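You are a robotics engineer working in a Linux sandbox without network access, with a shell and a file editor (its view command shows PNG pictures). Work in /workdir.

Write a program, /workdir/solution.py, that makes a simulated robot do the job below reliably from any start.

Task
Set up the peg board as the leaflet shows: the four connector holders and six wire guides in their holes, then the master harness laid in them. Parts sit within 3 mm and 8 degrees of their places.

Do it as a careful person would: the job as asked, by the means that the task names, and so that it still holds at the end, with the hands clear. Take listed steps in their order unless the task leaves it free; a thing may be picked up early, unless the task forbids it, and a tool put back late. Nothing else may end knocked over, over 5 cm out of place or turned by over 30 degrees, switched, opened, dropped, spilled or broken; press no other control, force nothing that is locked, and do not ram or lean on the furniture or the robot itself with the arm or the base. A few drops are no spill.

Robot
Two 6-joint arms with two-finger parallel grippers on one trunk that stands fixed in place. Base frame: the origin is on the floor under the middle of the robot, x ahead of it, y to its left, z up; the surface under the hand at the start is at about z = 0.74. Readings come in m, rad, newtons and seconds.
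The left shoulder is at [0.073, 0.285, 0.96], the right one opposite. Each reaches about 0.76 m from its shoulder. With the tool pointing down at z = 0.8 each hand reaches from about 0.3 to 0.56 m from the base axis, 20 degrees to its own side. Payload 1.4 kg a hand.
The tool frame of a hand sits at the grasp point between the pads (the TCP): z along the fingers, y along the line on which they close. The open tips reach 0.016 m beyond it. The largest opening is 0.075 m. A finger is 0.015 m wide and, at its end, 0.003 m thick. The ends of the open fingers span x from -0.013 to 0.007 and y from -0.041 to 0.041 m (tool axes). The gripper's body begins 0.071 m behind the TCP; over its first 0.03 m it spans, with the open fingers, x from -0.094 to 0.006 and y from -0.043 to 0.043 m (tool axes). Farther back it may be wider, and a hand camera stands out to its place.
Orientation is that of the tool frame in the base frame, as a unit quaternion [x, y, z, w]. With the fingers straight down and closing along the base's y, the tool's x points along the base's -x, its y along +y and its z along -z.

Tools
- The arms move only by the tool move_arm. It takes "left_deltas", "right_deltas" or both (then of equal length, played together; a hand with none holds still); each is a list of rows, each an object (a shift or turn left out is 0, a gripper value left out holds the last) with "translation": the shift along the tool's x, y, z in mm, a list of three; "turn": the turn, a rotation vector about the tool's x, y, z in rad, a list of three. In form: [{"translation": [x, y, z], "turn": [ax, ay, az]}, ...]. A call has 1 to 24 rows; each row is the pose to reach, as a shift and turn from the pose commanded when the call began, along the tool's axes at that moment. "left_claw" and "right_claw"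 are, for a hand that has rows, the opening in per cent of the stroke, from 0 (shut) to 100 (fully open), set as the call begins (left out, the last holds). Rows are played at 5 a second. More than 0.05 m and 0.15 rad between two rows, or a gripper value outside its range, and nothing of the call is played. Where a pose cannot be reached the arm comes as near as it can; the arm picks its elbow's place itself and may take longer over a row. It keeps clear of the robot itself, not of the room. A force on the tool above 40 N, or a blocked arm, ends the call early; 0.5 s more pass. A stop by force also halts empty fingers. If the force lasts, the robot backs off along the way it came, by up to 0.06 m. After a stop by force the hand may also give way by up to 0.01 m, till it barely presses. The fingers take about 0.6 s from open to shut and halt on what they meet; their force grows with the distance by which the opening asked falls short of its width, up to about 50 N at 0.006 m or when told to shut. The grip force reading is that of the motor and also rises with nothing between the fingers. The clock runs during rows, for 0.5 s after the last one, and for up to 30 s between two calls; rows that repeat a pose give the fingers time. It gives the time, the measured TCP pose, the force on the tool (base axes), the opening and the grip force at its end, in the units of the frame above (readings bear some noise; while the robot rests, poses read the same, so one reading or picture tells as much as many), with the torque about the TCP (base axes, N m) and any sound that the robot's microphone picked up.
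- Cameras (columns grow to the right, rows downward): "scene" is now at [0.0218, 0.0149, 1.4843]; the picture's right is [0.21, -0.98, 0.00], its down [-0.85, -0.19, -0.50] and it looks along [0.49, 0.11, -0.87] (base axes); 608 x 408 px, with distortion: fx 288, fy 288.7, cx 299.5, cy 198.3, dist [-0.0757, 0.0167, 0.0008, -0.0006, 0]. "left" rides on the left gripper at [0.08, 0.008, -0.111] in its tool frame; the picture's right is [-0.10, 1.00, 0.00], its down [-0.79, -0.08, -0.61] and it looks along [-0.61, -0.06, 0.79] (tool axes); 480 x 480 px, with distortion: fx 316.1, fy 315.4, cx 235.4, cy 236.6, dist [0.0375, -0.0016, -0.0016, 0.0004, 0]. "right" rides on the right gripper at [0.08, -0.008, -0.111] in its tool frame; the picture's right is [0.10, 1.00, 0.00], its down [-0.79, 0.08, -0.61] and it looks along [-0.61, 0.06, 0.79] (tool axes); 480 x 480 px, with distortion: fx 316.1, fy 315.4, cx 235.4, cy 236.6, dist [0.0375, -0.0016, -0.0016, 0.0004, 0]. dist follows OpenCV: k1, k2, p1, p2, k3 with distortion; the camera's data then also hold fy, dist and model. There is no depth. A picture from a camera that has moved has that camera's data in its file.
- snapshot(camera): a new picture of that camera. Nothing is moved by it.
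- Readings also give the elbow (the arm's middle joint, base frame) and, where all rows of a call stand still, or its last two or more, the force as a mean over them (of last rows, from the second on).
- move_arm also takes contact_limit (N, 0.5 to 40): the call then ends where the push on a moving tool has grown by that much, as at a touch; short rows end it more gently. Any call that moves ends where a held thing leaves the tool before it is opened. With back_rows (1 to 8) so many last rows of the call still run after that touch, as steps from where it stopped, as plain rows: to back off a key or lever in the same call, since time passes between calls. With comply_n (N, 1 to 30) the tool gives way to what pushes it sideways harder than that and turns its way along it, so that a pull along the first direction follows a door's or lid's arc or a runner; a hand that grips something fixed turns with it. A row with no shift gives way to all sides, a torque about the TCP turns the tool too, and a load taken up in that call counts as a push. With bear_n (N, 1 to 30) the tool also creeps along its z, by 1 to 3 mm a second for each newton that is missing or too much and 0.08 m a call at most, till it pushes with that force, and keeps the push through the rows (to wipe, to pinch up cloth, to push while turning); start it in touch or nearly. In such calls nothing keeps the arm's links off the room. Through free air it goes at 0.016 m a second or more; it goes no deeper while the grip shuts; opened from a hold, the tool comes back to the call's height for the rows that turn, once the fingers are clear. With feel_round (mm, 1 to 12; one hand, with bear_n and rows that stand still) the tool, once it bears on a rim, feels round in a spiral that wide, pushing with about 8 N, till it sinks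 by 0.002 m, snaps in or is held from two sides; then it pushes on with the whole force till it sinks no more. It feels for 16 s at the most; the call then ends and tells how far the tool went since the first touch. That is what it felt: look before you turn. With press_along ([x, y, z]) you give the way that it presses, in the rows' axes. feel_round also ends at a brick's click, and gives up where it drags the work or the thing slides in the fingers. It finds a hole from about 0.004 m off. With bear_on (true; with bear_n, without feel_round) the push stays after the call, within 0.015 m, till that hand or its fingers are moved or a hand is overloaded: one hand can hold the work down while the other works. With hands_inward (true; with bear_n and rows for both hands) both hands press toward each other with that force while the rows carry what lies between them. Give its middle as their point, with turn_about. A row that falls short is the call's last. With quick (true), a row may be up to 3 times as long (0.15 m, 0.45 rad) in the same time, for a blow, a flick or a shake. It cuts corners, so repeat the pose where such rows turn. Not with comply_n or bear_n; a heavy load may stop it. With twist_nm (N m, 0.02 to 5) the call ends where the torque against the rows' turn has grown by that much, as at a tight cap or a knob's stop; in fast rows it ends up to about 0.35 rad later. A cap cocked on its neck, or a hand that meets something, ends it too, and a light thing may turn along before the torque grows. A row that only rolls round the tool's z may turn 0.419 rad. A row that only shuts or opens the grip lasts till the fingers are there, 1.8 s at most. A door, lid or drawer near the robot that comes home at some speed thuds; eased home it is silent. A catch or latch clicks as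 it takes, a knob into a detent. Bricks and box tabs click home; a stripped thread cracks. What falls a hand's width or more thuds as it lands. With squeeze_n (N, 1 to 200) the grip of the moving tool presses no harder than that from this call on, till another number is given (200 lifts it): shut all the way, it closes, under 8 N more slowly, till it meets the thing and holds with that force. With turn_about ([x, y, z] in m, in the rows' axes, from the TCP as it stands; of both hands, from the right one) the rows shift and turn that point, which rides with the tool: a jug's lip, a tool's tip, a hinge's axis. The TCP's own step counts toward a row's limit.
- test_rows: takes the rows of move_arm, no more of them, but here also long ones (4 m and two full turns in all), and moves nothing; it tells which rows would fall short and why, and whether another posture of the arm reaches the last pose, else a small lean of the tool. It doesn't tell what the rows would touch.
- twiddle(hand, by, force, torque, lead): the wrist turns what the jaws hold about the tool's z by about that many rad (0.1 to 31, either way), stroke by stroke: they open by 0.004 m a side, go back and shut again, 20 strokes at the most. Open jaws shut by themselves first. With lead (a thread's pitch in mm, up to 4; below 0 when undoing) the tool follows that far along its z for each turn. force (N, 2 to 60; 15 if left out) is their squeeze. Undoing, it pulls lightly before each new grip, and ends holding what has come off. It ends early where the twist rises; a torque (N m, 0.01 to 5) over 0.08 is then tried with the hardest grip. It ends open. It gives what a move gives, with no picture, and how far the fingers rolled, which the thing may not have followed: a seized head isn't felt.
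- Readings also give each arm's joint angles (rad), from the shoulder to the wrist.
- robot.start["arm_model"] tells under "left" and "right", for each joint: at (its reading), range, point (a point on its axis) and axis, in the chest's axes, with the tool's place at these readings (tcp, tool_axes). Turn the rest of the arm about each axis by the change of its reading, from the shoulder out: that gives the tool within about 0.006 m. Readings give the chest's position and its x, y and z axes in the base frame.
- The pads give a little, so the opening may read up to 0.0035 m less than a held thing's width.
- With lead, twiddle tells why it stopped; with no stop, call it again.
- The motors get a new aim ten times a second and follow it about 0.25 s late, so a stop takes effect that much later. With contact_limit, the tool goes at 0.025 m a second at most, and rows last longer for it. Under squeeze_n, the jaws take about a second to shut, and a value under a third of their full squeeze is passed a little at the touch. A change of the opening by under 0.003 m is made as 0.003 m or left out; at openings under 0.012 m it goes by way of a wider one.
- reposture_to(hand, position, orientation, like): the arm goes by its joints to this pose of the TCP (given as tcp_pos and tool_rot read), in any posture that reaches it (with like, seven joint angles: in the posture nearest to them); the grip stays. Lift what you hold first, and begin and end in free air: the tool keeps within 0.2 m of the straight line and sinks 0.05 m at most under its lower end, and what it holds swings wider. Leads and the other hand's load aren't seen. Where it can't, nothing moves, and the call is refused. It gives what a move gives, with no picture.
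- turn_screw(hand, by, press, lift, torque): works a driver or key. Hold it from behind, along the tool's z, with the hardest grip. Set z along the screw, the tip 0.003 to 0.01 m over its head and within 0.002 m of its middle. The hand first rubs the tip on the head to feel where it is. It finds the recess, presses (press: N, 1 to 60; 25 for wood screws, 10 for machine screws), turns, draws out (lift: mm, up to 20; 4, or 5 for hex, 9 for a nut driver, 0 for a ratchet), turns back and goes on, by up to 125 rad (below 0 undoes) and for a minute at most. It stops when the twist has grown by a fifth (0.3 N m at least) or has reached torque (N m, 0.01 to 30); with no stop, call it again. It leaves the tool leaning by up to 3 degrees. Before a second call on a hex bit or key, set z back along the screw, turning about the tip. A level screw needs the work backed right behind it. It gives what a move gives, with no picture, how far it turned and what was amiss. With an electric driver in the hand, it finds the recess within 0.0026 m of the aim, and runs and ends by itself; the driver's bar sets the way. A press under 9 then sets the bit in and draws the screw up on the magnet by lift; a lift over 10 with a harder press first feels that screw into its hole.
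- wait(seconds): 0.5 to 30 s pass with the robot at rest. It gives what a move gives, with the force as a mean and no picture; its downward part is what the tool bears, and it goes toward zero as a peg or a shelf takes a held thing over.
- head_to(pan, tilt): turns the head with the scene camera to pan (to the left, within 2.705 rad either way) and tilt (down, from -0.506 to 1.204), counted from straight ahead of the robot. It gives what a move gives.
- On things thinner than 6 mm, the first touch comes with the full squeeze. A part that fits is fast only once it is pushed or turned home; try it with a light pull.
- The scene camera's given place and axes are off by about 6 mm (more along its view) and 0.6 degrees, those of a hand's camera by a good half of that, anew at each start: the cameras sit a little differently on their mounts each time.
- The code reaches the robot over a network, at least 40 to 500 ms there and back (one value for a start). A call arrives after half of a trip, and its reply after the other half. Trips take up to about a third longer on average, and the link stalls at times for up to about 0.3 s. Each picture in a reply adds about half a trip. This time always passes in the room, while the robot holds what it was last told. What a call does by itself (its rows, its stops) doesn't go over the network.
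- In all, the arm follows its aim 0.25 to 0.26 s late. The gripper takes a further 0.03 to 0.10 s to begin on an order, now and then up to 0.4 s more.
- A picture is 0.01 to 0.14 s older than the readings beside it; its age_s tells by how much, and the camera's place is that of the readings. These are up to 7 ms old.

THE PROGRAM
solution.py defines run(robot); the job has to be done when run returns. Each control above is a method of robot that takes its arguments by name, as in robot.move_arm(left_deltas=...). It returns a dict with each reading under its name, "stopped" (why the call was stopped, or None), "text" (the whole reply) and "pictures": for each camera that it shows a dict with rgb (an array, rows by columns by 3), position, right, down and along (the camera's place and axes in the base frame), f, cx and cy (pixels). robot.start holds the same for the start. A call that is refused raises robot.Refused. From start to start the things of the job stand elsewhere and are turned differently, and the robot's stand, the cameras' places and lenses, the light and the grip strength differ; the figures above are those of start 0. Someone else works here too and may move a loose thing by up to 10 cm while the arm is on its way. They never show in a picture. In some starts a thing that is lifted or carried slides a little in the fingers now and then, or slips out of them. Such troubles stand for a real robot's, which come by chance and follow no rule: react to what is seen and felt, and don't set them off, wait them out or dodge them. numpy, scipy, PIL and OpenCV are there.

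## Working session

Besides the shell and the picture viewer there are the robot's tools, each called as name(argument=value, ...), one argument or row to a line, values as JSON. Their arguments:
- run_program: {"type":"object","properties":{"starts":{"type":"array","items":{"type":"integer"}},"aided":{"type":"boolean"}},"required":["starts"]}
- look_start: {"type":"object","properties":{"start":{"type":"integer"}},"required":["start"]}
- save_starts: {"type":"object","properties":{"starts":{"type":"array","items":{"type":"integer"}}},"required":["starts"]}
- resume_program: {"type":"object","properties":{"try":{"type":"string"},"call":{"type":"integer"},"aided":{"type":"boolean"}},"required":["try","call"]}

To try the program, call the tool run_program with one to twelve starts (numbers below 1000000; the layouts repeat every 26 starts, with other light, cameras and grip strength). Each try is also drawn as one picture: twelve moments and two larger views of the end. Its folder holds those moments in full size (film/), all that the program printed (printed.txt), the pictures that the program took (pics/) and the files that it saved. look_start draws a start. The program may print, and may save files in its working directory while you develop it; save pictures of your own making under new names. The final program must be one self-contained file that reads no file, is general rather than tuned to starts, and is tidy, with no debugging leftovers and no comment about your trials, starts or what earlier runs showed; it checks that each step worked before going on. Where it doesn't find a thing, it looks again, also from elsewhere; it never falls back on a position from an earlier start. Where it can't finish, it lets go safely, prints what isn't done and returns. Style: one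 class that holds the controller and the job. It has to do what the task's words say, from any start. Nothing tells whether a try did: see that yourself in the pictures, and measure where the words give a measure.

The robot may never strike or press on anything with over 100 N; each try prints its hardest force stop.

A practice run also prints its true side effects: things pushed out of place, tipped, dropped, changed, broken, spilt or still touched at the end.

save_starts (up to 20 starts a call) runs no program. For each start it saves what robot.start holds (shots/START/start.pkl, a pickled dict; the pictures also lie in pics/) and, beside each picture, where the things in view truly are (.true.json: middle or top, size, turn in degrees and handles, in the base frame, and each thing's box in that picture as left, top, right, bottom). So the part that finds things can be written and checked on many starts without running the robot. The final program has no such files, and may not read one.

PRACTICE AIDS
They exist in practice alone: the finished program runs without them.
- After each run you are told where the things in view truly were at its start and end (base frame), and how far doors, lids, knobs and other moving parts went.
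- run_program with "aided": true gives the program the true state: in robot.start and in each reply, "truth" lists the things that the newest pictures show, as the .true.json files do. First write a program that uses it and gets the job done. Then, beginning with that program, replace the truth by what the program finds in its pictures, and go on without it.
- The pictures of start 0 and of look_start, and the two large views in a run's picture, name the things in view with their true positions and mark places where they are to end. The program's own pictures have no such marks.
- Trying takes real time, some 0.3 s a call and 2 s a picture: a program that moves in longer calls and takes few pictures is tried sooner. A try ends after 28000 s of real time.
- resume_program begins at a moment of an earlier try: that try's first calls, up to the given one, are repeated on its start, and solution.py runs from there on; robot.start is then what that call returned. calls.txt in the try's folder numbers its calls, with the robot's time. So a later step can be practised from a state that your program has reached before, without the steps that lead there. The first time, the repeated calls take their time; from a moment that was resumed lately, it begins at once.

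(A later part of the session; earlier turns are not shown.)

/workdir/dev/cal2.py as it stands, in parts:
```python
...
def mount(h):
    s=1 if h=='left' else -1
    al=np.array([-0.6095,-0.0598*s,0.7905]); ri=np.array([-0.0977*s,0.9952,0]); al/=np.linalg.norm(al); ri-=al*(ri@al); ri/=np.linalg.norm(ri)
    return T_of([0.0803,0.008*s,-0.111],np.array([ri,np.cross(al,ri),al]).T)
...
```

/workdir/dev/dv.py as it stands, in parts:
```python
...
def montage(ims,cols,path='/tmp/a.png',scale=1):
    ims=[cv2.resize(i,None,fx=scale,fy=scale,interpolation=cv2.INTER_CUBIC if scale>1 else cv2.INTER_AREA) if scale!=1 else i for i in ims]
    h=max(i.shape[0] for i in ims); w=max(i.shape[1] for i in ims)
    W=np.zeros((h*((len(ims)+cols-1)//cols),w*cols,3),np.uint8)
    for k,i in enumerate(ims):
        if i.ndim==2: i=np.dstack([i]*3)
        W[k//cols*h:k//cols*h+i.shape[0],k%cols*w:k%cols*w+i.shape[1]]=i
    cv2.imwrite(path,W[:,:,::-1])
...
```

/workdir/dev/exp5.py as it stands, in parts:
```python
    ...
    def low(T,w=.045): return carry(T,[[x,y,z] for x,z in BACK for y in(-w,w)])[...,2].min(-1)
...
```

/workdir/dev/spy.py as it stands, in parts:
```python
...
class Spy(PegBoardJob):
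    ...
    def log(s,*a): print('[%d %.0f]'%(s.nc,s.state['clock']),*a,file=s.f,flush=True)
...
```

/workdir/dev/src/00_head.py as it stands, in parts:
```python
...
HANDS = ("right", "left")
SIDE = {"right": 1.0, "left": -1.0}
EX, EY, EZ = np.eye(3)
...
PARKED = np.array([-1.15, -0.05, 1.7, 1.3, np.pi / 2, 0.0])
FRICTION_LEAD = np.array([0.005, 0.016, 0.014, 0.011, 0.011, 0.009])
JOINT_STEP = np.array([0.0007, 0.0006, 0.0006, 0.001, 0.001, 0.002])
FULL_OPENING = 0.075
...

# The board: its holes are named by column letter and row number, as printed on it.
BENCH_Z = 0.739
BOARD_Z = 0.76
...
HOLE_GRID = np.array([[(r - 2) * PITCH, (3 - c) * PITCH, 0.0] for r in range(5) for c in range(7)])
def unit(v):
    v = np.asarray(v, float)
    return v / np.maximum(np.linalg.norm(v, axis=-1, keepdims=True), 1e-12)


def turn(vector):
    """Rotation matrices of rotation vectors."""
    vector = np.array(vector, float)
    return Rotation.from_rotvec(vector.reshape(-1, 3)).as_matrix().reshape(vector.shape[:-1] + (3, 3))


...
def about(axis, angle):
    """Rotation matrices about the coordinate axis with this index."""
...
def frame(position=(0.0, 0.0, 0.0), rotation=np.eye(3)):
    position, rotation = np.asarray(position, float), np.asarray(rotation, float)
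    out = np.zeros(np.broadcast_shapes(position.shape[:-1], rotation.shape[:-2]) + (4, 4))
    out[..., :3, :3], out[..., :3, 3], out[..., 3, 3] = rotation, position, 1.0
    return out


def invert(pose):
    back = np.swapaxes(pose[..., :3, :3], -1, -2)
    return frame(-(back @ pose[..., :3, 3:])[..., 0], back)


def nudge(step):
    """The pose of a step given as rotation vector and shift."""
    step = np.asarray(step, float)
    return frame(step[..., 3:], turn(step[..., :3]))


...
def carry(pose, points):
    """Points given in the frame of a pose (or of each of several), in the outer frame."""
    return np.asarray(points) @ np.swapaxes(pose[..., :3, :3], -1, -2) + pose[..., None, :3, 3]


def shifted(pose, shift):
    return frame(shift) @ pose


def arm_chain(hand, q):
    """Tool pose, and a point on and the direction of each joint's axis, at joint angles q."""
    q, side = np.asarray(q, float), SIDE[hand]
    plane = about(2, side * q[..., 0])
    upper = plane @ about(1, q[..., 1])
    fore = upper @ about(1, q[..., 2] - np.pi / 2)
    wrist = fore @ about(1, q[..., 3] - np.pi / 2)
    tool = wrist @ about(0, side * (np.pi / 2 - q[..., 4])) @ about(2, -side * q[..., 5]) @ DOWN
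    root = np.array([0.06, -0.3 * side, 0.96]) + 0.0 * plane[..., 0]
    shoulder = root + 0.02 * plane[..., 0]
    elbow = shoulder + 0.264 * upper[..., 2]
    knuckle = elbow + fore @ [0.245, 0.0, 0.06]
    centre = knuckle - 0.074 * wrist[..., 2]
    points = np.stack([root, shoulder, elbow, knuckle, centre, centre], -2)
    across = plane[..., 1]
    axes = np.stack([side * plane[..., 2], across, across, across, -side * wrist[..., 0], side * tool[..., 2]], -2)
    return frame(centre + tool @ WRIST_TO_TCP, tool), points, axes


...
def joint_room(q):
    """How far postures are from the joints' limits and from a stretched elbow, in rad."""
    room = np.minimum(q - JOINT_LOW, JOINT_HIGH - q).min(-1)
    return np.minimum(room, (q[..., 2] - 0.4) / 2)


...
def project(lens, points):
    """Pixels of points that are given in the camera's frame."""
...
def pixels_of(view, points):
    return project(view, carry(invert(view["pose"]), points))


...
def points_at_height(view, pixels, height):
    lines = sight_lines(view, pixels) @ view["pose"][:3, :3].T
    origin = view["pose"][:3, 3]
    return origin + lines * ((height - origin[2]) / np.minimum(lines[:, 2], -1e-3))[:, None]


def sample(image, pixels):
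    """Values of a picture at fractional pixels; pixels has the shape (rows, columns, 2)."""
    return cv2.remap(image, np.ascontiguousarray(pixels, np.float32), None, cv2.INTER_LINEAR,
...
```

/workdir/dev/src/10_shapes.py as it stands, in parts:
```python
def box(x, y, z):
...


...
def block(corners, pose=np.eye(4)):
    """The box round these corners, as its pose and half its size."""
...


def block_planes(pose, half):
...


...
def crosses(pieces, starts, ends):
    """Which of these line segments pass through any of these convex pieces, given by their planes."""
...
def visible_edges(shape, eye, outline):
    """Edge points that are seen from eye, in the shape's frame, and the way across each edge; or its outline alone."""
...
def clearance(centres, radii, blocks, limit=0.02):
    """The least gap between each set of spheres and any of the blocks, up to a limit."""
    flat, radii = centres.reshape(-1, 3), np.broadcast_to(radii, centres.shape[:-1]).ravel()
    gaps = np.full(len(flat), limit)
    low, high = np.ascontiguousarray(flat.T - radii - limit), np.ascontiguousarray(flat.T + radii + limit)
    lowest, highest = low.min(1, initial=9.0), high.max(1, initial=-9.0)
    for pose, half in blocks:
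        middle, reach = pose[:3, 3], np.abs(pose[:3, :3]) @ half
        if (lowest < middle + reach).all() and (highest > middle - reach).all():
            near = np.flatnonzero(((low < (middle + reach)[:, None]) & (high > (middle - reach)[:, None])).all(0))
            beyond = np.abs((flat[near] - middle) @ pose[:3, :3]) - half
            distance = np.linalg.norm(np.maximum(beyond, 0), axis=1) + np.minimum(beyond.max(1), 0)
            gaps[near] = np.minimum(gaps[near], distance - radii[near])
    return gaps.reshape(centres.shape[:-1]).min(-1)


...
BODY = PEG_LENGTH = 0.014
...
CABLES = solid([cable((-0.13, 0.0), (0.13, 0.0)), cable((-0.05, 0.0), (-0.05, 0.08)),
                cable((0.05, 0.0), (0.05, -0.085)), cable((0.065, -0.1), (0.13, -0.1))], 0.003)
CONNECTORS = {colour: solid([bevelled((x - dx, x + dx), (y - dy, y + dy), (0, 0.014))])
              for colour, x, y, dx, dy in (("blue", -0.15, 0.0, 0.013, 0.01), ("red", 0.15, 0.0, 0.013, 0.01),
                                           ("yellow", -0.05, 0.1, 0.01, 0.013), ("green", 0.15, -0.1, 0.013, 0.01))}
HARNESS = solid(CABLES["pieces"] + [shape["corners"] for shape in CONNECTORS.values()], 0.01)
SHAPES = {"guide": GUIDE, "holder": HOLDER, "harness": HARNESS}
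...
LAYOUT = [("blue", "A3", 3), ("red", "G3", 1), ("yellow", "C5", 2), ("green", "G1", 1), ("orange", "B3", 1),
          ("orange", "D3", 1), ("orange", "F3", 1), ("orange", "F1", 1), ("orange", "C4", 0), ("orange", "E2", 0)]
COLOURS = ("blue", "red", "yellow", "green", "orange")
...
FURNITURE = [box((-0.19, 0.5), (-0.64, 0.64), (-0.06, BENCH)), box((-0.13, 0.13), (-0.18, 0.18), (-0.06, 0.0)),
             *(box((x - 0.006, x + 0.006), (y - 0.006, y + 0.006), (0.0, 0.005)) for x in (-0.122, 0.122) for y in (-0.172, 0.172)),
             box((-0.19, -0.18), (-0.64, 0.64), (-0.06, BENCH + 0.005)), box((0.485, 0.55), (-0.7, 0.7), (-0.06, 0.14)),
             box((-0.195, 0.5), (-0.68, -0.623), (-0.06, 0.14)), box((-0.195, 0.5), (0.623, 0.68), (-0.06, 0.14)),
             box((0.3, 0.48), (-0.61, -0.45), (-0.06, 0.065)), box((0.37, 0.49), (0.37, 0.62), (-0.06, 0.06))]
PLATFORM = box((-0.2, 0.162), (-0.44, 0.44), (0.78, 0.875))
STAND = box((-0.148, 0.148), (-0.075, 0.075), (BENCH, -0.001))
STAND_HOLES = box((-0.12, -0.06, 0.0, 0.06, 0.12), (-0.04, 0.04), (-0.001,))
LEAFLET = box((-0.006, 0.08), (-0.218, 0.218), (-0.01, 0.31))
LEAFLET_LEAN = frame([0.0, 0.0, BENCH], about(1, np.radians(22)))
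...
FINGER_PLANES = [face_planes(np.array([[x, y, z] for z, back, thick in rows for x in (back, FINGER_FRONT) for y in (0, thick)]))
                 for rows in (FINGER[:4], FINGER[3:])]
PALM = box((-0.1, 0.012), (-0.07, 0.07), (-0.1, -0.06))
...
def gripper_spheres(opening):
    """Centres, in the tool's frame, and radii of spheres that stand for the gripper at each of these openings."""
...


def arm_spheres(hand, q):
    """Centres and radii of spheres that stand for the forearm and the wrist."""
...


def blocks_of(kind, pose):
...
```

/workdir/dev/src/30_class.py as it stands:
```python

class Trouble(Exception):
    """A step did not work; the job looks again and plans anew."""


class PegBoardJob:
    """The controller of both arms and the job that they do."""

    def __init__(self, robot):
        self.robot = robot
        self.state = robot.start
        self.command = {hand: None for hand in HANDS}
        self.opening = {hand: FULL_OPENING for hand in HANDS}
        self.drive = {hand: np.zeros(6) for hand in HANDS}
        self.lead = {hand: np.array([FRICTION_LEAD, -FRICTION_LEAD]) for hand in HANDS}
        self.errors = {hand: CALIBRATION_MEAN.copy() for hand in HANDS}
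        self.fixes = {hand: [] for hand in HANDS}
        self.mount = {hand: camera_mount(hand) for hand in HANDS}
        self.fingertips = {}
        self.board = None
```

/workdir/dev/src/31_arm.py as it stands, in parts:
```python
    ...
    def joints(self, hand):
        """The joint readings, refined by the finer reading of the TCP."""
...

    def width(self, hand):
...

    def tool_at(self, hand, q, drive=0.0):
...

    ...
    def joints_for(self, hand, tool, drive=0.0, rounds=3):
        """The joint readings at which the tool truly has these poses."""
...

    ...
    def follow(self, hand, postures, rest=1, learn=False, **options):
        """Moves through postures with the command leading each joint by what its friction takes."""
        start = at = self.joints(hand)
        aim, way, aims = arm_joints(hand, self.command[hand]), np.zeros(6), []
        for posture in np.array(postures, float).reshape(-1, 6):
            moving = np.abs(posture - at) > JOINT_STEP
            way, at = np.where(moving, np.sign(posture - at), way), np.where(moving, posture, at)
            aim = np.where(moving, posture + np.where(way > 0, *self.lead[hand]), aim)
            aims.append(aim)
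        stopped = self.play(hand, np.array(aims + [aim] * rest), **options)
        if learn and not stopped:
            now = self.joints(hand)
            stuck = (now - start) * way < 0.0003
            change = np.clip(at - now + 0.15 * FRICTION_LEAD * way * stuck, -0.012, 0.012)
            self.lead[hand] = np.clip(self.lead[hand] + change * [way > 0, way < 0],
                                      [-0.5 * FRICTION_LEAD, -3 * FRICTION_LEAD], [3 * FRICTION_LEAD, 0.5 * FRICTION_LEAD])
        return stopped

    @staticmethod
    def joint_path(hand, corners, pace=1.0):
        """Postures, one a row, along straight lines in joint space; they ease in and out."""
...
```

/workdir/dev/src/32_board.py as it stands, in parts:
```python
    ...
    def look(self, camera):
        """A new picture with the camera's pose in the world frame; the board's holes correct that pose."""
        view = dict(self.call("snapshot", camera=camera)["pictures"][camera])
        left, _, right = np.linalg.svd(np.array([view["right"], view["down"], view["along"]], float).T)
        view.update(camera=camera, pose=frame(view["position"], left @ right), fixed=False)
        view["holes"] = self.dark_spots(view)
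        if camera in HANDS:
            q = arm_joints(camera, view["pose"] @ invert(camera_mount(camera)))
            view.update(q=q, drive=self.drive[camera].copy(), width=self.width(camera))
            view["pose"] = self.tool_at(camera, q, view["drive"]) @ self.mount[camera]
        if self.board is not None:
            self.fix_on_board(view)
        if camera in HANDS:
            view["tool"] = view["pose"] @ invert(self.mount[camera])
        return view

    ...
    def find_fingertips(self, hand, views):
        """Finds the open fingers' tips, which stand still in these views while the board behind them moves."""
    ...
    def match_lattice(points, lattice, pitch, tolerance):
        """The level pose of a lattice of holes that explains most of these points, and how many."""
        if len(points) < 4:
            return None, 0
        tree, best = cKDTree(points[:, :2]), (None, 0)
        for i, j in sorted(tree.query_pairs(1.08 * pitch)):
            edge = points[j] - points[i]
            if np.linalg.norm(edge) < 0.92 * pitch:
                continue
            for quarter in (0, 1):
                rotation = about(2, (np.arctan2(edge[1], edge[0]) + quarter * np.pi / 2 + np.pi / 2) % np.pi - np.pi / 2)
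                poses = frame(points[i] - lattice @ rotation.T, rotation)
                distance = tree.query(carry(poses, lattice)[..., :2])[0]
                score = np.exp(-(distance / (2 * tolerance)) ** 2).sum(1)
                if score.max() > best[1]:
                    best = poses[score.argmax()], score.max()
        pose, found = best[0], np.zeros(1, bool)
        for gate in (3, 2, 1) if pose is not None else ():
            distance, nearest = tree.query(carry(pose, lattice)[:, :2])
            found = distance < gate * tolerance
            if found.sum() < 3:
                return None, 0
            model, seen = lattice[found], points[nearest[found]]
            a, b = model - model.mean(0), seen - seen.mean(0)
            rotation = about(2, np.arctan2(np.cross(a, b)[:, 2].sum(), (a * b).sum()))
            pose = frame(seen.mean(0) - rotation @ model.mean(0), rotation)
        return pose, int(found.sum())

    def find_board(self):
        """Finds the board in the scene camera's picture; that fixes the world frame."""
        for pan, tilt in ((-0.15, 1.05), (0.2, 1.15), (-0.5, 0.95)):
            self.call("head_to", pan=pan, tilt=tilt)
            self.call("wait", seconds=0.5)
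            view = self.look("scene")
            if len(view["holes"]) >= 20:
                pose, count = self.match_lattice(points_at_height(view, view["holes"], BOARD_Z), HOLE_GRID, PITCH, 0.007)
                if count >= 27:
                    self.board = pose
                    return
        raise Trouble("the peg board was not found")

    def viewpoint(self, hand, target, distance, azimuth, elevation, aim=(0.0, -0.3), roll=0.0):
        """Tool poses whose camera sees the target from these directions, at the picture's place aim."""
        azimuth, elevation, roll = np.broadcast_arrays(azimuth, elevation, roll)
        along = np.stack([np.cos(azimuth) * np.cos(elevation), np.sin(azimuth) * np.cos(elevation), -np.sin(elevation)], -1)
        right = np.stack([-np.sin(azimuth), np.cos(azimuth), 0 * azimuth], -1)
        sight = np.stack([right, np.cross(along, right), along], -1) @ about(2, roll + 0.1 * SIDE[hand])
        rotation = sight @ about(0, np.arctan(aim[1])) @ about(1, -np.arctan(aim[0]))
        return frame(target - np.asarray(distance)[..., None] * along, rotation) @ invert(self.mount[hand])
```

```bash
cd /workdir/dev; cat > src/20_vision.py <<'EOF'


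def colour_maps(rgb, white):
    """For each colour, how well each pixel matches it: from 0 over 128, which is undecided, to 255."""
    level = float(white.mean())
    image = cv2.GaussianBlur(rgb * (level / white).astype(np.float32), (0, 0), 0.6)
    hue, _, value = cv2.split(cv2.cvtColor(image, cv2.COLOR_RGB2HSV))
    hue, chroma = (hue + 60) % 360 - 60, value - image.min(2)
    purity = chroma / (value + 15)
    amber = np.clip(63 - 40 * purity, 33, 47)
    vivid = np.maximum(np.minimum((purity - 0.56) / 0.05, (chroma - 0.15 * level) / 10), (chroma - 0.44 * level) / 10)
    margins = {"red": [(hue + 20) / 4, (9 - hue) / 2, (purity - 0.42) / 0.08],
               "orange": [(hue - 9) / 2, (amber - hue) / 3, vivid],
               "yellow": [(hue - amber) / 3, (85 - hue) / 5, (purity - 0.27) / 0.06],
               "green": [(hue - 100) / 5, (144 - hue) / 3, (purity - 0.4) / 0.05],
               "blue": [(hue - 200) / 5, (250 - hue) / 5, (purity - 0.36) / 0.08],
               "wood": [(hue - 10) / 4, (45 - hue) / 4, (purity - 0.17) / 0.05, -vivid],
               "paper": [(0.16 - purity) / 0.05, (value - 0.55 * level) / 20],
               "black": [(0.4 * level - value) / 15, (0.12 * level - chroma) / 5]}
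    return {name: (128 + 127 * np.clip(np.min(rows, 0), -1, 1)).astype(np.uint8) for name, rows in margins.items()}


def match(view, colour, pixels):
    """How well a view matches a colour at these pixels, from -1 to 1; 0 outside the picture."""
    image = view["maps"][colour]
    at = np.round(pixels).astype(int)
    inside = ((at >= 0) & (at < image.shape[::-1])).all(-1)
    return np.where(inside, image[at[..., 1] * inside, at[..., 0] * inside] / 127 - 128 / 127, 0.0)


def paint(canvas, view, pieces, value=1):
    """Fills the outlines of convex pieces, given by their corners in the world frame."""
    for corners in pieces:
        local = carry(invert(view["pose"]), corners)
        if local[:, 2].min() > 0.02:
            hull = cv2.convexHull(np.round(16 * np.clip(project(view, local), -2000, 2000)).astype(np.int32))
            cv2.fillConvexPoly(canvas, hull, value, cv2.LINE_8, 4)
    return canvas


def pieces_of(shape, pose):
    return [carry(pose, piece) for piece in shape["pieces"]]


def planes_of(shape, pose):
    return [planes @ invert(pose) for planes in shape["planes"]]


def gripper_planes(tool, width):
    """The fingers and the palm as convex pieces that can hide things from the hand's camera."""
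    fingers = [planes @ invert(tool @ frame([0, side * width / 2, 0])) if side > 0 else
               planes * [1, -1, 1, 1] @ invert(tool @ frame([0, side * width / 2, 0])) for planes in FINGER_PLANES for side in (1, -1)]
    return fingers + [block_planes(*block(PALM, tool))]


def in_sight(view, points, screens, border=4):
    """Which points lie inside the picture and are hidden neither by the screens nor by the gripper."""
    local = carry(invert(view["pose"]), points)
    pixels, size = project(view, local), np.array(view["rgb"].shape[1::-1])
    inside = (local[:, 2] > 0.03) & ((pixels > border) & (pixels < size - 1 - border)).all(1)
    if "tool" in view:
        screens = screens + gripper_planes(view["tool"], view["width"])
    return inside & ~crosses(screens, points, view["pose"][:3, 3])


def filling(shape, spacing=0.0022):
    """Points that fill a shape's outer layer, about its middle."""
    corners = shape["corners"]
    grid = box(*(np.arange(low + spacing / 2, high, spacing) for low, high in zip(corners.min(0), corners.max(0))))
    depth = np.min([(grid @ planes[:, :3].T + planes[:, 3]).max(1) for planes in shape["planes"]], 0)
    return (grid[(depth < 0) & (depth > -1.5 * spacing)] - shape["middle"]).astype(np.float32)


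YAWS = about(2, np.arange(24) * np.pi / 12)
ATTITUDES = {kind: np.vstack([YAWS @ about(1, np.radians(tilt)) @ about(2, spin * np.pi / 4)
                              for tilt in (0, 23, 46, 68, 90, 115, 140, 180) for spin in range(spins if tilt % 180 else 1)])
             for kind, spins in (("guide", 4), ("holder", 8))}
FILLINGS = {kind: filling(SHAPES[kind]) for kind in ATTITUDES}


def match_silhouettes(kind, colour, attitudes, centre, reach, views, screens):
    """For each attitude, the place near centre where its silhouettes cover most of the colour, and that score."""
    cell, size = 0.0025, 28
    steps = np.arange(-reach, reach + 1) * cell
    places = centre + box(steps, steps, steps)
    places = places[(places[:, 2] > BENCH_Z + 0.005) & (places[:, 2] < BOARD_Z + 0.035)]
    reach = int(1.5 * reach) + 1
    scores = np.zeros((len(places), len(attitudes)), np.float32)
    for view in views:
        sight = centre - view["pose"][:3, 3]
        distance, right = np.linalg.norm(sight), unit(np.cross(view["pose"][:3, 1], sight))
        axes = np.array([right, np.cross(unit(sight), right), unit(sight)])
        span = (np.arange(size + 2 * reach) - size / 2 - reach + 0.5) * cell
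        patch = centre + box(span, span, (0.0,)) @ axes
        pixels = pixels_of(view, patch)
        evidence = match(view, colour, pixels)
        other = np.max([match(view, name, pixels) for name in COLOURS if name != colour], 0)
        evidence = np.where(in_sight(view, patch, screens), np.where(other > 0, np.maximum(evidence, -0.3), evidence), 0.0)
        evidence = np.where(match(view, "known " + colour, pixels) > 0, np.minimum(evidence, 0.0), evidence)
        windows = np.lib.stride_tricks.sliding_window_view(evidence.astype(np.float32).reshape(len(span), -1), (size, size))
        local = (axes @ attitudes).astype(np.float32) @ FILLINGS[kind].T
        cells = np.clip(local[:, :2] * (distance / cell / (distance + local[:, 2:])) + size / 2, 0, size - 1).astype(np.int32)
        templates = np.zeros((len(attitudes), size * size), np.float32)
        np.put_along_axis(templates, cells[:, 0] * size + cells[:, 1], 1.0, 1)
        local = (places - centre) @ axes.T
        shift = np.clip(np.round(local[:, :2] * distance / cell / (distance + local[:, 2:])).astype(int) + reach, 0, 2 * reach)
        scores += (windows.reshape(-1, size * size) @ templates.T)[shift[:, 0] * (2 * reach + 1) + shift[:, 1]]
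    lowest = (attitudes[:, 2] @ (SHAPES[kind]["corners"] - SHAPES[kind]["middle"]).T).min(1)
    scores[places[:, 2:] + lowest < BENCH_Z - 0.005] = -1e6
    return frame(places[scores.argmax(0)], attitudes) @ frame(-SHAPES[kind]["middle"]), scores.max(0)


def edge_points(shape, pose, view, screens, outline=True):
    """Points on the shape's edges that the view can see, their pixels, and the way across each edge in the picture."""
    points, across = visible_edges(shape, carry(invert(pose), view["pose"][None, :3, 3])[0], outline)
    points, across = carry(pose, points), across @ pose[:3, :3].T
    towards = unit(view["pose"][:3, 3] - points)
    keep = in_sight(view, points + 0.002 * towards + 0.001 * across, screens) & in_sight(view, points + 0.004 * towards - 0.001 * across, screens)
    pixels = pixels_of(view, points[keep])
    return points[keep], pixels, unit(pixels_of(view, points[keep] + 1e-4 * across[keep]) - pixels)


def find_edges(view, colour, pixels, normals, reach):
    """How far along the normals the colour's border lies from these pixels, and how clear it is."""
    steps = np.arange(-reach - 3, reach + 3.01, 0.5)
    lines = pixels[:, None] + steps[:, None] * normals[:, None]
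    total = np.cumsum(sample(view["maps"][colour], lines), 1, dtype=float) / (12 * 127)
    total = np.c_[np.zeros(len(total)), total]
    drop = total[:, 6:-7] - total[:, :-13] - total[:, 13:] + total[:, 7:-6]
    best = (drop - 0.15 * np.abs(steps[6:-6]) / reach).argmax(1)
    rgb = sample(view["rgb"], lines).astype(float)
    change = np.linalg.norm(rgb[:, 2:] - rgb[:, :-2], axis=2)
    peak = (change * (np.abs(steps[1:-1] - steps[6:-6][best, None]) <= 1.5)).argmax(1)
    around = np.clip(peak, 2, change.shape[1] - 3)[:, None] + np.arange(-2, 3)
    change = np.take_along_axis(change, around, 1)
    weight = np.maximum(change - 0.5 * change[:, 2:3], 0) + 1e-6
    clear = (drop[np.arange(len(best)), best] > 0.45) * np.clip(change[:, 2] / 25, 0, 1)
    return (weight * steps[1:-1][around]).sum(1) / weight.sum(1), clear


def fit_outline(items, start, views, screens, axes, spread, reaches):
    """Fits the outlines of coloured shapes that move as one; spread is the doubt in start, in the given axes.

    Gives the pose, the share of the outline that lies on a border of its colour, and the views as slightly turned to fit.
    """
    step, turns, share = np.zeros(6), np.zeros((len(views), 2)), 0.0
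    pose, turned = start, list(views)
    for reach in reaches:
        normal, pull, rows, good, count = np.diag(spread ** -2.0), -step / spread ** 2, [], 0.0, 0
        for k, view in enumerate(turned):
            doubt = (0.0012 if view["fixed"] else 0.005) if len(views) > 1 else 1e-6
            local, right = np.diag([1.0] * 6 + [doubt ** -2] * 2), np.r_[np.zeros(6), -turns[k] / doubt ** 2]
            for shape, colour in items:
                points, pixels, normals = edge_points(shape, pose, view, screens)
                if len(points):
                    miss, clear = find_edges(view, colour, pixels, normals, reach)
                    moved = pixels_of(view, carry(axes @ nudge(1e-5 * np.eye(6)) @ invert(axes), points))
                    slope = np.vstack([((moved - pixels) * normals).sum(2) / 1e-5, view["f"] * normals[:, 1], -view["f"] * normals[:, 0]])
                    weighted = slope * clear / (1 + (miss / (0.3 * reach)) ** 2) / 2
                    local, right = local + weighted @ slope.T, right + weighted @ miss
                    good, count = good + ((clear > 0.3) * np.exp(-(miss / 1.3) ** 2)).sum(), count + len(points)
            rows.append(np.linalg.solve(local[6:, 6:], np.c_[local[6:, :6], right[6:]]))
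            normal, pull = normal + local[:6, :6] - local[:6, 6:] @ rows[-1][:, :6], pull + right[:6] - local[:6, 6:] @ rows[-1][:, 6]
        change = np.linalg.solve(normal, pull)
        step, turns = step + change, turns + [row[:, 6] - row[:, :6] @ change for row in rows]
        pose, share = axes @ nudge(step) @ invert(axes) @ start, good / max(count, 25)
        turned = [dict(view, pose=view["pose"] @ frame(rotation=turn([*angles, 0.0]))) for view, angles in zip(views, turns)]
    return pose, share, turned


def crease_contrast(shape, pose, views, screens):
    """The mean change of shade across the shape's visible edges, as far as the pictures have it just there."""
    contrasts = [np.zeros(1)]
    for view in views:
        _, pixels, normals = edge_points(shape, pose, view, screens, outline=False)
        if len(pixels):
            shade = np.log(sample(view["rgb"], pixels[:, None] + np.array([-1.3, 1.3])[:, None] * normals[:, None]).sum(2) + 30.0)
            contrasts.append(np.minimum(np.abs(shade[:, 1] - shade[:, 0]) / 0.12, 1.0))
    return np.concatenate(contrasts).mean()


def coverage(shape, colour, pose, views, screens):
    """The mean match with the colour over the shape's inside, as far as the views can see it, or 0."""
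    points, matches = carry(pose, np.vstack([piece.mean(0) + 0.7 * (piece - piece.mean(0)) for piece in shape["pieces"]])), []
    for view in views:
        pixels = pixels_of(view, points[in_sight(view, points, screens)])
        matches += match(view, colour, pixels).tolist()
    return np.sum(matches) / max(len(matches), 8)
EOF
cat > src/33_scene.py <<'EOF'

    # ---------------------------------------------------------------- where things are

    def fixtures(self):
        """The blocks of the bench, the robot's platform, the leaflet and the stand."""
        blocks = [block(corners, self.board) for corners in FURNITURE] + [block(PLATFORM)]
        return blocks + [block(corners, pose) for corners, pose in ((LEAFLET, self.leaflet), (STAND, self.stand)) if pose is not None]

    def obstacles(self, but=None):
        things = [thing for thing in self.parts + [self.harness] if thing is not but and thing["pose"] is not None]
        return self.fixtures() + [b for thing in things for b in blocks_of(thing["kind"], thing["pose"])]

    def screens(self, near, but=None):
        """The convex pieces that may hide something at this place."""
        planes = [block_planes(*block(FURNITURE[1], self.board))]
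        planes += [block_planes(*block(corners, pose)) for corners, pose in ((LEAFLET, self.leaflet), (STAND, self.stand)) if pose is not None]
        for part in self.parts:
            if part is not but and part["pose"] is not None and np.linalg.norm(part["pose"][:3, 3] - near) < 0.11:
                planes += planes_of(SHAPES[part["kind"]], part["pose"])
        return planes

    def find_stand(self, view):
        """Finds the wooden stand as a rectangle of its colour."""
        cell = 0.004
        xs, ys = np.arange(-0.2, 0.5, cell), np.arange(-0.64, 0.64, cell)
        top = box(xs, ys, (-0.001,))
        wood = match(view, "wood", pixels_of(view, carry(self.board, top))).reshape(len(xs), -1).astype(np.float32)
        span, best = np.arange(-46, 47) * cell, (0.3, None)
        for yaw in np.radians(np.arange(0, 180, 1.5)):
            outside = (np.abs(box(span, span, (0.0,)) @ about(2, yaw))[:, :2] - STAND[-1, :2]).max(1).reshape(len(span), -1)
            kernel = np.clip(-outside / cell, -1, 1) * (np.abs(outside) < 0.016)
            score = cv2.filter2D(wood, -1, kernel / np.abs(kernel).sum(), borderType=cv2.BORDER_CONSTANT)
            if score.max() > best[0]:
                best = score.max(), self.board @ frame(top[score.argmax()] * [1, 1, 0], about(2, yaw))
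        self.stand = best[1]

    def refine_stand(self, views):
        """Sets the stand's pose right by its holes as the hand cameras see them."""
        seen = [points_at_height(view, view["holes"], BOARD_Z - 0.001) for view in views if len(view["holes"])]
        for gate in (0.014, 0.006, 0.004) if seen and self.stand is not None else ():
            points = np.vstack(seen)
            distance, nearest = cKDTree(carry(self.stand, STAND_HOLES)).query(points)
            if len(set(nearest[distance < gate])) >= 4:
                self.stand = level_fit(STAND_HOLES[nearest[distance < gate]], points[distance < gate])

    def find_leaflet(self, view):
        """Finds the leaflet by the border between its paper and the bench."""
        half = LEAFLET[-1, 1] - 0.008
        rim = [((y, 0.0), (0.0, 1.0)) for y in np.linspace(-0.19, 0.19, 14)]
        rim += [((side * half, z), (-side, 0.0)) for side in (1, -1) for z in np.linspace(0.02, 0.11, 5)]
        inner, outer = (np.array([[0.0, *(np.array(at) + depth * np.array(way))] for at, way in rim]) for depth in (0.006, -0.008))
        best, score = np.array([0.3, 0.0, 0.0]), 0.0
        for span, counts in (((0.19, 0.4, 0.6), (49, 41, 25)), ((0.012, 0.024, 0.06), (9, 17, 13))):
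            trials = best + box(*(np.linspace(-s, s, n) for s, n in zip(span, counts)))
            poses = self.board @ frame(trials * [1, 1, 0], about(2, trials[:, 2])) @ LEAFLET_LEAN
            scores = sum(sign * match(view, "paper", pixels_of(view, carry(poses, points))).mean(1) for sign, points in ((1, inner), (-1, outer)))
            best, score = trials[scores > scores.max() - 0.02].mean(0) if counts[0] < 10 else trials[scores.argmax()], scores.max()
        self.leaflet = self.board @ frame(best * [1, 1, 0], about(2, best[2])) @ LEAFLET_LEAN if score > 0.9 else None

    def mark_known(self, view):
        """Marks in a view, for each colour, where the parts and connectors that are already found lie."""
        for colour in COLOURS:
            canvas = np.zeros(view["rgb"].shape[:2], np.uint8)
            for part in self.parts:
                if part["pose"] is not None and part["colour"] == colour:
                    paint(canvas, view, pieces_of(SHAPES[part["kind"]], part["pose"]), 255)
            if self.harness["pose"] is not None and colour in CONNECTORS:
                paint(canvas, view, pieces_of(CONNECTORS[colour], self.harness["pose"]), 255)
            view["maps"]["known " + colour] = canvas

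    def spots(self, view, colour, height=BENCH_Z + 0.025, known=COLOURS):
        """Places on the bench where a view shows a patch of this colour that nothing explains, the largest first."""
        near = view["camera"] in HANDS
        grow, blur = (9, 13) if near else (5, 3)
        mask = view["maps"][colour] > 128
        for name in known:
            mask &= cv2.dilate(view["maps"]["known " + name], np.ones((grow, grow), np.uint8)) == 0
        mask = cv2.morphologyEx(mask.astype(np.uint8), cv2.MORPH_OPEN, np.ones((4, 4) if near else (2, 2), np.uint8))
        density = cv2.GaussianBlur(mask.astype(np.float32), (0, 0), blur)
        rows, columns = np.nonzero((density > 0.17) & (density >= cv2.dilate(density, np.ones((2 * blur + 1,) * 2, np.uint8))))
        if not len(rows):
            return []
        order = np.argsort(-density[rows, columns])
        points = points_at_height(view, np.c_[columns, rows][order], height)
        local = carry(invert(self.board), points)
        tall = [block_planes(*b) for b in self.fixtures() if b[0][2, 3] + b[1][2] > BOARD_Z + 0.03]
        keep = (local[:, 0] > -0.205) & (local[:, 0] < 0.48) & (np.abs(local[:, 1]) < 0.62) & ~crosses(tall, points, view["pose"][:3, 3])
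        return list(points[keep & (np.linalg.norm(points - view["pose"][:3, 3], axis=1) < (0.45 if near else 2))])

    def find_harness(self, view):
        """Finds the harness, on the bench or on the board, by the pattern of its coloured connectors."""
        best = 2.2, None
        middles = {colour: shape["middle"] for colour, shape in CONNECTORS.items()}
        line = np.vstack([np.linspace(piece[:12].mean(0), piece[12:].mean(0), 10) for piece in CABLES["pieces"]])
        for height in (BENCH_Z, BOARD_Z + BODY):
            spots = {colour: self.spots(view, colour, height + 0.01, ()) for colour in CONNECTORS}
            for first, second in itertools.combinations(CONNECTORS, 2):
                for pair in itertools.product(spots[first], spots[second]):
                    pose = level_fit(np.array([middles[first], middles[second]]), np.array(pair))
                    gaps = {c: np.linalg.norm(np.array(spots[c]) - carry(pose, [middles[c]]), axis=1) for c in CONNECTORS if spots[c]}
                    found = [c for c in gaps if gaps[c].min() < 0.018]
                    if len(found) >= 2:
                        pose = level_fit(np.array([middles[c] for c in found]), np.array([spots[c][gaps[c].argmin()] for c in found]))
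                        pose[2, 3] = height
                        cable = match(view, "black", pixels_of(view, carry(pose, line))).mean()
                        score = sum(np.exp(-(gaps[c].min() / 0.02) ** 2) for c in found) + cable
                        best = max(best, (score, pose), key=lambda entry: entry[0])
        self.harness["pose"] = best[1]

    def survey(self, spots, wanted=3.0, hands=HANDS):
        """Takes pictures of these places from several directions with the hand cameras."""
        spots, views = np.array(spots), []
        probes = (spots[:, None] + box((-0.02, 0.02), (-0.02, 0.02), (0.0,))).reshape(-1, 3)
        azimuth, elevation, distance = box(np.radians(np.arange(0, 360, 30) + self.random.uniform(0, 30)), np.radians([32, 52, 74]), (0.19, 0.26)).T
        need, had = np.full(len(spots), wanted), np.zeros((1, len(spots), 3))
        screens = self.screens(np.zeros(3))
        for hand in hands:
            if need.max() < 0.7:
                break
            self.use(hand)
            tools = self.viewpoint(hand, spots[:, None], distance, azimuth, elevation).reshape(-1, 4, 4)
            postures = self.joints_for(hand, tools, rounds=1)
            keep = np.flatnonzero(joint_room(postures) > 0.1)
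            keep = keep[self.room(hand, postures[keep], self.airspace()) > 0.008]
            cameras = tools[keep] @ self.mount[hand]
            seen = [in_sight(dict(self.lens[hand], pose=camera, tool=tool), probes, screens, 15) for camera, tool in zip(cameras, tools[keep])]
            sight = cameras[:, None, :3, 3] - spots
            worth = np.reshape(seen, (-1, len(spots), 4)).all(2) * np.clip((0.36 - np.linalg.norm(sight, axis=2)) / 0.12, 0, 1)
            chosen = []
            while len(keep):
                closest = np.arccos(np.clip((unit(sight)[:, None] * had).sum(3).max(1), -1, 1))
                gains = np.minimum(worth * np.minimum(closest / 0.7, 1), need)
                best = gains.sum(1).argmax()
                if gains[best].sum() < 0.4:
                    break
                need, had = need - gains[best], np.vstack([had, [unit(sight[best]) * (gains[best, :, None] > 0.3)]])
                chosen.append(postures[keep[best]])
            while chosen:
                posture = chosen.pop(np.argmin(np.abs((np.array(chosen) - self.joints(hand)) * [2, 2, 2, 1, 1, 1]).max(1)))
                if self.travel(hand, posture):
                    views.append(self.look(hand))
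        return views

    def identify(self, part, spot, views):
        """The pose of this part near a spot as these views show it, with a score; None if it is not there."""
        kind, colour, shape = part["kind"], part["colour"], SHAPES[part["kind"]]
        screens, attitudes = self.screens(spot), ATTITUDES[kind]
        probes = spot + box((-0.012, 0.012), (-0.012, 0.012), (0.005,))
        views = sorted((view for view in views if in_sight(view, probes, screens[:3], 12).sum() >= 3),
                       key=lambda view: np.linalg.norm(view["pose"][:3, 3] - spot))
        views = [view for view in views[:6] if np.linalg.norm(view["pose"][:3, 3] - spot) < 0.4]
        if len(views) < 2:
            return None
        poses, scores = match_silhouettes(kind, colour, np.vstack([attitudes[:24:2], attitudes[24::7]]), spot, 11, views, screens[:3])
        if scores.max() < 25 * len(views):
            return None
        centre = carry(poses[scores.argmax()], [shape["middle"]])[0]
        poses, scores = match_silhouettes(kind, colour, attitudes, centre, 3, views, screens[:3])
        screens, axes, fits = self.screens(centre), frame(centre), []
        spread = np.r_[[0.4] * 3, [0.01] * 3]
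        while len(fits) < 5 and scores.max() > 0:
            start = poses[scores.argmax()]
            scores[poses[:, :3, 2] @ start[:3, 2] > 0.9] = -1.0
            fits.append(fit_outline([(shape, colour)], start, views, screens, axes, spread, (7, 5, 3, 2)))
        start = max(fits, key=lambda fit: fit[1])[0] @ frame(shape["middle"])
        fits = [fit_outline([(shape, colour)], start @ frame(rotation=about(2, quarter * np.pi / 2)) @ frame(-shape["middle"]),
                            views, screens, axes, spread, (5, 3, 2, 2)) for quarter in range(4 if kind == "holder" else 2)]
        rated = [(share + crease_contrast(shape, pose, turned, screens), share, pose) for pose, share, turned in fits]
        rated.sort(key=lambda entry: -entry[0])
        return {"pose": rated[0][2], "share": rated[0][1], "lead": rated[0][0] - rated[1][0], "views": views}
EOF
python3 - <<'EOF'
import re
p='/workdir/dev/src/00_head.py'; s=open(p).read()
s=s.replace('''def arm_chain(hand, q):''','''def level_fit(model, seen):
    """The level pose that carries the model's points nearest to the seen ones."""
    a, b = (model - model.mean(0)) * [1, 1, 0], seen - seen.mean(0)
    rotation = about(2, np.arctan2(np.cross(a, b)[:, 2].sum(), (a * b).sum()))
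    return frame(seen.mean(0) - rotation @ model.mean(0), rotation)


def arm_chain(hand, q):''',1)
s=s.replace('FRICTION_LEAD = np.array([0.005, 0.016, 0.014, 0.011, 0.011, 0.009])','FRICTION_LEAD = np.array([0.006, 0.022, 0.01, 0.01, 0.01, 0.009])\nLEAD_BIAS = np.array([0.0, -0.004, 0.0, 0.0, 0.0, 0.0])')
s=s.replace('''# The board: its holes''','''# Views of the board that calibrate an arm: azimuth, elevation, distance, shift to the arm's side, roll.
CALIBRATION_VIEWS = [(0, 65, 0.3, 0.0, 0.0), (-30, 75, 0.24, 0.1, 0.5), (-60, 60, 0.28, 0.0, 0.0), (-10, 50, 0.22, 0.1, 0.0),
                     (0, 30, 0.25, -0.05, -0.4), (30, 35, 0.25, 0.1, 0.0), (60, 60, 0.28, 0.0, 0.0), (75, 35, 0.3, 0.1, 0.0),
                     (110, 55, 0.25, 0.05, 0.0), (90, 75, 0.25, 0.12, 0.3)]

# The board: its holes''',1)
open(p,'w').write(s)
p='/workdir/dev/src/32_board.py'; s=open(p).read()
s=s.replace('''            model, seen = lattice[found], points[nearest[found]]
            a, b = model - model.mean(0), seen - seen.mean(0)
            rotation = about(2, np.arctan2(np.cross(a, b)[:, 2].sum(), (a * b).sum()))
            pose = frame(seen.mean(0) - rotation @ model.mean(0), rotation)
''','''            pose = level_fit(lattice[found], points[nearest[found]])
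''')
s=s.replace('''        if camera in HANDS:
            view["tool"] = view["pose"] @ invert(self.mount[camera])
        return view
''','''        if camera in HANDS:
            view["tool"] = view["pose"] @ invert(self.mount[camera])
        if view["fixed"] and view["found"].sum() >= 12:
            between = pixels_of(view, carry(self.board, HOLE_GRID[view["found"]] + [0.018, 0.018, 0.0]))
            self.whites[camera].append(np.median(sample(view["rgb"], between[None])[0], 0))
        view["maps"] = colour_maps(view["rgb"], np.median(self.whites[camera] or [np.full(3, 200.0)], 0))
        return view
''')
s=s.replace('''        raise Trouble("the peg board was not found")
''','''        raise Trouble("the peg board was not found")

    def use(self, hand):
        """Gets the other arm out of the way, and calibrates this one on the board if that is still to do."""
        self.park(HANDS[hand == HANDS[0]])
        if hand in self.lens:
            return
        views, side = [], SIDE[hand]
        for azimuth, elevation, distance, shift, roll in CALIBRATION_VIEWS:
            target = self.board[:3, 3] + [-0.02, -side * shift, 0.0]
            posture = self.joints_for(hand, self.viewpoint(hand, target, distance, side * np.radians(azimuth), np.radians(elevation), roll=roll))
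            if joint_room(posture) > 0.1 and self.room(hand, posture, self.airspace()) > 0.012 and self.travel(hand, posture):
                views.append(self.look(hand))
        if sum(view["fixed"] for view in views) < 4:
            raise Trouble("the %s hand's camera did not find the board" % hand)
        self.lens[hand] = views[0]
        self.find_fingertips(hand, views)
''')
open(p,'w').write(s)
p='/workdir/dev/src/31_arm.py'; s=open(p).read()
a=s.index('        if learn and not stopped:'); b=s.index('    @staticmethod\n    def joint_path')
s=s[:a]+'''        if learn and not stopped:
            change = 0.5 * np.clip(at - self.joints(hand), -0.01, 0.01) * np.abs(way)
            self.bias[hand] = np.clip(self.bias[hand] + change, LEAD_BIAS - 0.015, LEAD_BIAS + 0.015)
        return stopped

'''+s[b:]
s=s.replace("        start = at = self.joints(hand)\n","        at = self.joints(hand)\n").replace("posture + np.where(way > 0, *self.lead[hand])","posture + way * FRICTION_LEAD + self.bias[hand]")
s+='''
    def airspace(self, but=None):
        """The obstacles for free travel: what is known, and a layer over the bench as high as any part."""
        return self.obstacles(but) + [block(LAYER, self.board)]

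    def room(self, hand, postures, blocks, limit=0.02):
        """The gap between the arm, with what it holds, and these blocks at each posture."""
        tools = self.tool_at(hand, np.asarray(postures))
        centres, radii = gripper_spheres(self.width(hand))
        if self.held:
            load = carry(self.held["in hand"], SHAPES[self.held["thing"]["kind"]]["edges"][::4, 0])
            centres, radii = np.vstack([centres, load]), np.r_[radii, np.full(len(load), 0.002)]
        return np.minimum(clearance(carry(tools, centres), radii, blocks, limit), clearance(*arm_spheres(hand, postures), blocks, limit))

    def travel(self, hand, goal, pace=1.0):
        """Goes to a posture through free air; tells whether there was a way."""
        start, blocks = self.joints(hand), self.airspace(self.held and self.held["thing"])
        least = min(0.015, *self.room(hand, [start, goal], blocks)) - 0.003
        routes = [[start, goal]]
        for rise in (0.04, 0.08):
            routes.append([start, *self.joints_for(hand, shifted(self.tool_at(hand, np.array([start, goal])), rise * EZ), rounds=1), goal])
        for rise in (0.12, 0.25):
            routes.append([start, *(np.array([start, goal]) - [0, rise, 0, 0, 0, 0]), goal])
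        for route in (routes[0], routes[1], routes[3]):
            half = len(route) // 2
            routes.append(route[:half] + [np.r_[q[0], PARKED[1:5], q[5]] for q in (start, goal)] + route[half:])
        for route in routes:
            if joint_room(np.array(route[1:])).min() > 0:
                path = self.joint_path(hand, route, pace)
                if self.room(hand, self.joint_path(hand, route, 0.4), blocks).min() >= least:
                    if self.follow(hand, path, rest=2):
                        raise Trouble("the %s arm was stopped on its way" % hand)
                    return True
        return False

    def park(self, hand):
        if np.abs(self.joints(hand) - PARKED).max() > 0.1:
            self.opening[hand] = FULL_OPENING
            if not self.travel(hand, PARKED):
                raise Trouble("the %s arm has no free way" % hand)
'''
open(p,'w').write(s)
p='/workdir/dev/src/10_shapes.py'; s=open(p).read()
s=s.replace('PLATFORM = box(','LAYER = box((-0.19, 0.5), (-0.64, 0.64), (-0.06, 0.043))\nPLATFORM = box(')
s=s.replace("lowest, highest = low.min(1, initial=9.0)","lowest, highest = low.min(1, initial=9.0)")
s=s.replace("return gaps.reshape(centres.shape[:-1]).min(-1)","return gaps.reshape(centres.shape[:-1]).min(-1, initial=limit)")
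open(p,'w').write(s)
p='/workdir/dev/src/30_class.py'; s=open(p).read()
s=s.replace("        self.lead = {hand: np.array([FRICTION_LEAD, -FRICTION_LEAD]) for hand in HANDS}\n","        self.bias = {hand: LEAD_BIAS for hand in HANDS}\n")
s=s.replace('''        self.board = None
''','''        self.lens = {}
        self.whites = {camera: [] for camera in (*HANDS, "scene")}
        self.random = np.random.default_rng(0)
        self.board = self.stand = self.leaflet = self.held = None
        self.parts = [{"kind": "guide" if colour == "orange" else "holder", "colour": colour, "pose": None, "seat": None}
                      for colour, _, _ in LAYOUT]
        self.harness = {"kind": "harness", "colour": "master", "pose": None, "seat": None}
''')
open(p,'w').write(s)
EOF
python3 build.py && cat > t20.py <<'EOF'
from dv import *
import time
def job(board):
    class R: start={}
    j=PegBoardJob(R); j.board=board; return j
def white(v): return np.median(sample(v['rgb'],pixels_of(v,carry(v['board'],HOLE_GRID[v['found']]+[.018,.018,0]))[None])[0],0).astype(float)
def wire(im,v,C,T,c,S):
    for i in range(8):
        for k in range(i):
            if bin(i^k).count('1')==1:
                P=carry(T,np.linspace(C[i],C[k],20)); L=carry(invert(v['pose']),P); ok=(L[:,2]>0.03)&(np.hypot(L[:,0],L[:,1])<1.5*L[:,2])
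                if ok.sum()>1: cv2.polylines(im,[np.round(((project(v,L[ok])+.5)*S-.5)*8).astype(np.int32)],False,c,1,cv2.LINE_AA,3)
COL={'orange':(255,128,0),'yellow':(255,255,0),'red':(255,0,0),'blue':(0,0,255),'green':(0,255,0)}
def scene_pic(j,v,S=1.8):
    im=cv2.resize(v['rgb'],None,fx=S,fy=S,interpolation=cv2.INTER_CUBIC)
    if j.stand is not None: wire(im,v,STAND,j.stand,(0,255,255),S)
    if j.leaflet is not None: wire(im,v,LEAFLET,j.leaflet,(255,0,255),S)
    if j.harness['pose'] is not None:
        for p in pixels_of(v,carry(j.harness['pose'],HARNESS['edges'][:,0])): cv2.circle(im,tuple(((p+.5)*S).astype(int)),0,(255,255,255),1)
    j.mark_known(v); n=[]
    for c in COLOURS:
        sp=j.spots(v,c); n.append(len(sp))
        for s in sp:
            p=tuple(((pixels_of(v,[s])[0]+.5)*S).astype(int)); cv2.circle(im,p,16,(255,255,255),3); cv2.circle(im,p,16,COL[c],2)
    return im[int(40*S):int(320*S),int(30*S):int(560*S)],n
if __name__=='__main__':
  ims=[]
  for r in ['008_start11','008_start13','008_start8','010_start10','010_start5','012_start9']:
    v=view(r,2); v['maps']=colour_maps(v['rgb'],white(v)); j=job(v['board']); t=time.time()
    j.find_stand(v); t1=time.time(); j.find_leaflet(v); t2=time.time(); j.find_harness(v); t3=time.time()
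    im,n=scene_pic(j,v); ims.append(im); print(r,n,round(t1-t,2),round(t2-t1,2),round(t3-t2,2))
  montage(ims,2)
EOF
python3 t20.py
```

```text
008_start11 [1, 1, 1, 1, 6] 0.56 0.27 0.02
008_start13 [1, 1, 1, 1, 6] 0.51 0.19 0.02
008_start8 [1, 1, 1, 1, 6] 0.53 0.18 0.02
010_start10 [1, 1, 2, 1, 6] 0.51 0.23 0.02
010_start5 [1, 1, 4, 1, 6] 0.52 0.18 0.03
012_start9 [1, 1, 1, 1, 6] 0.51 0.2 0.02
```

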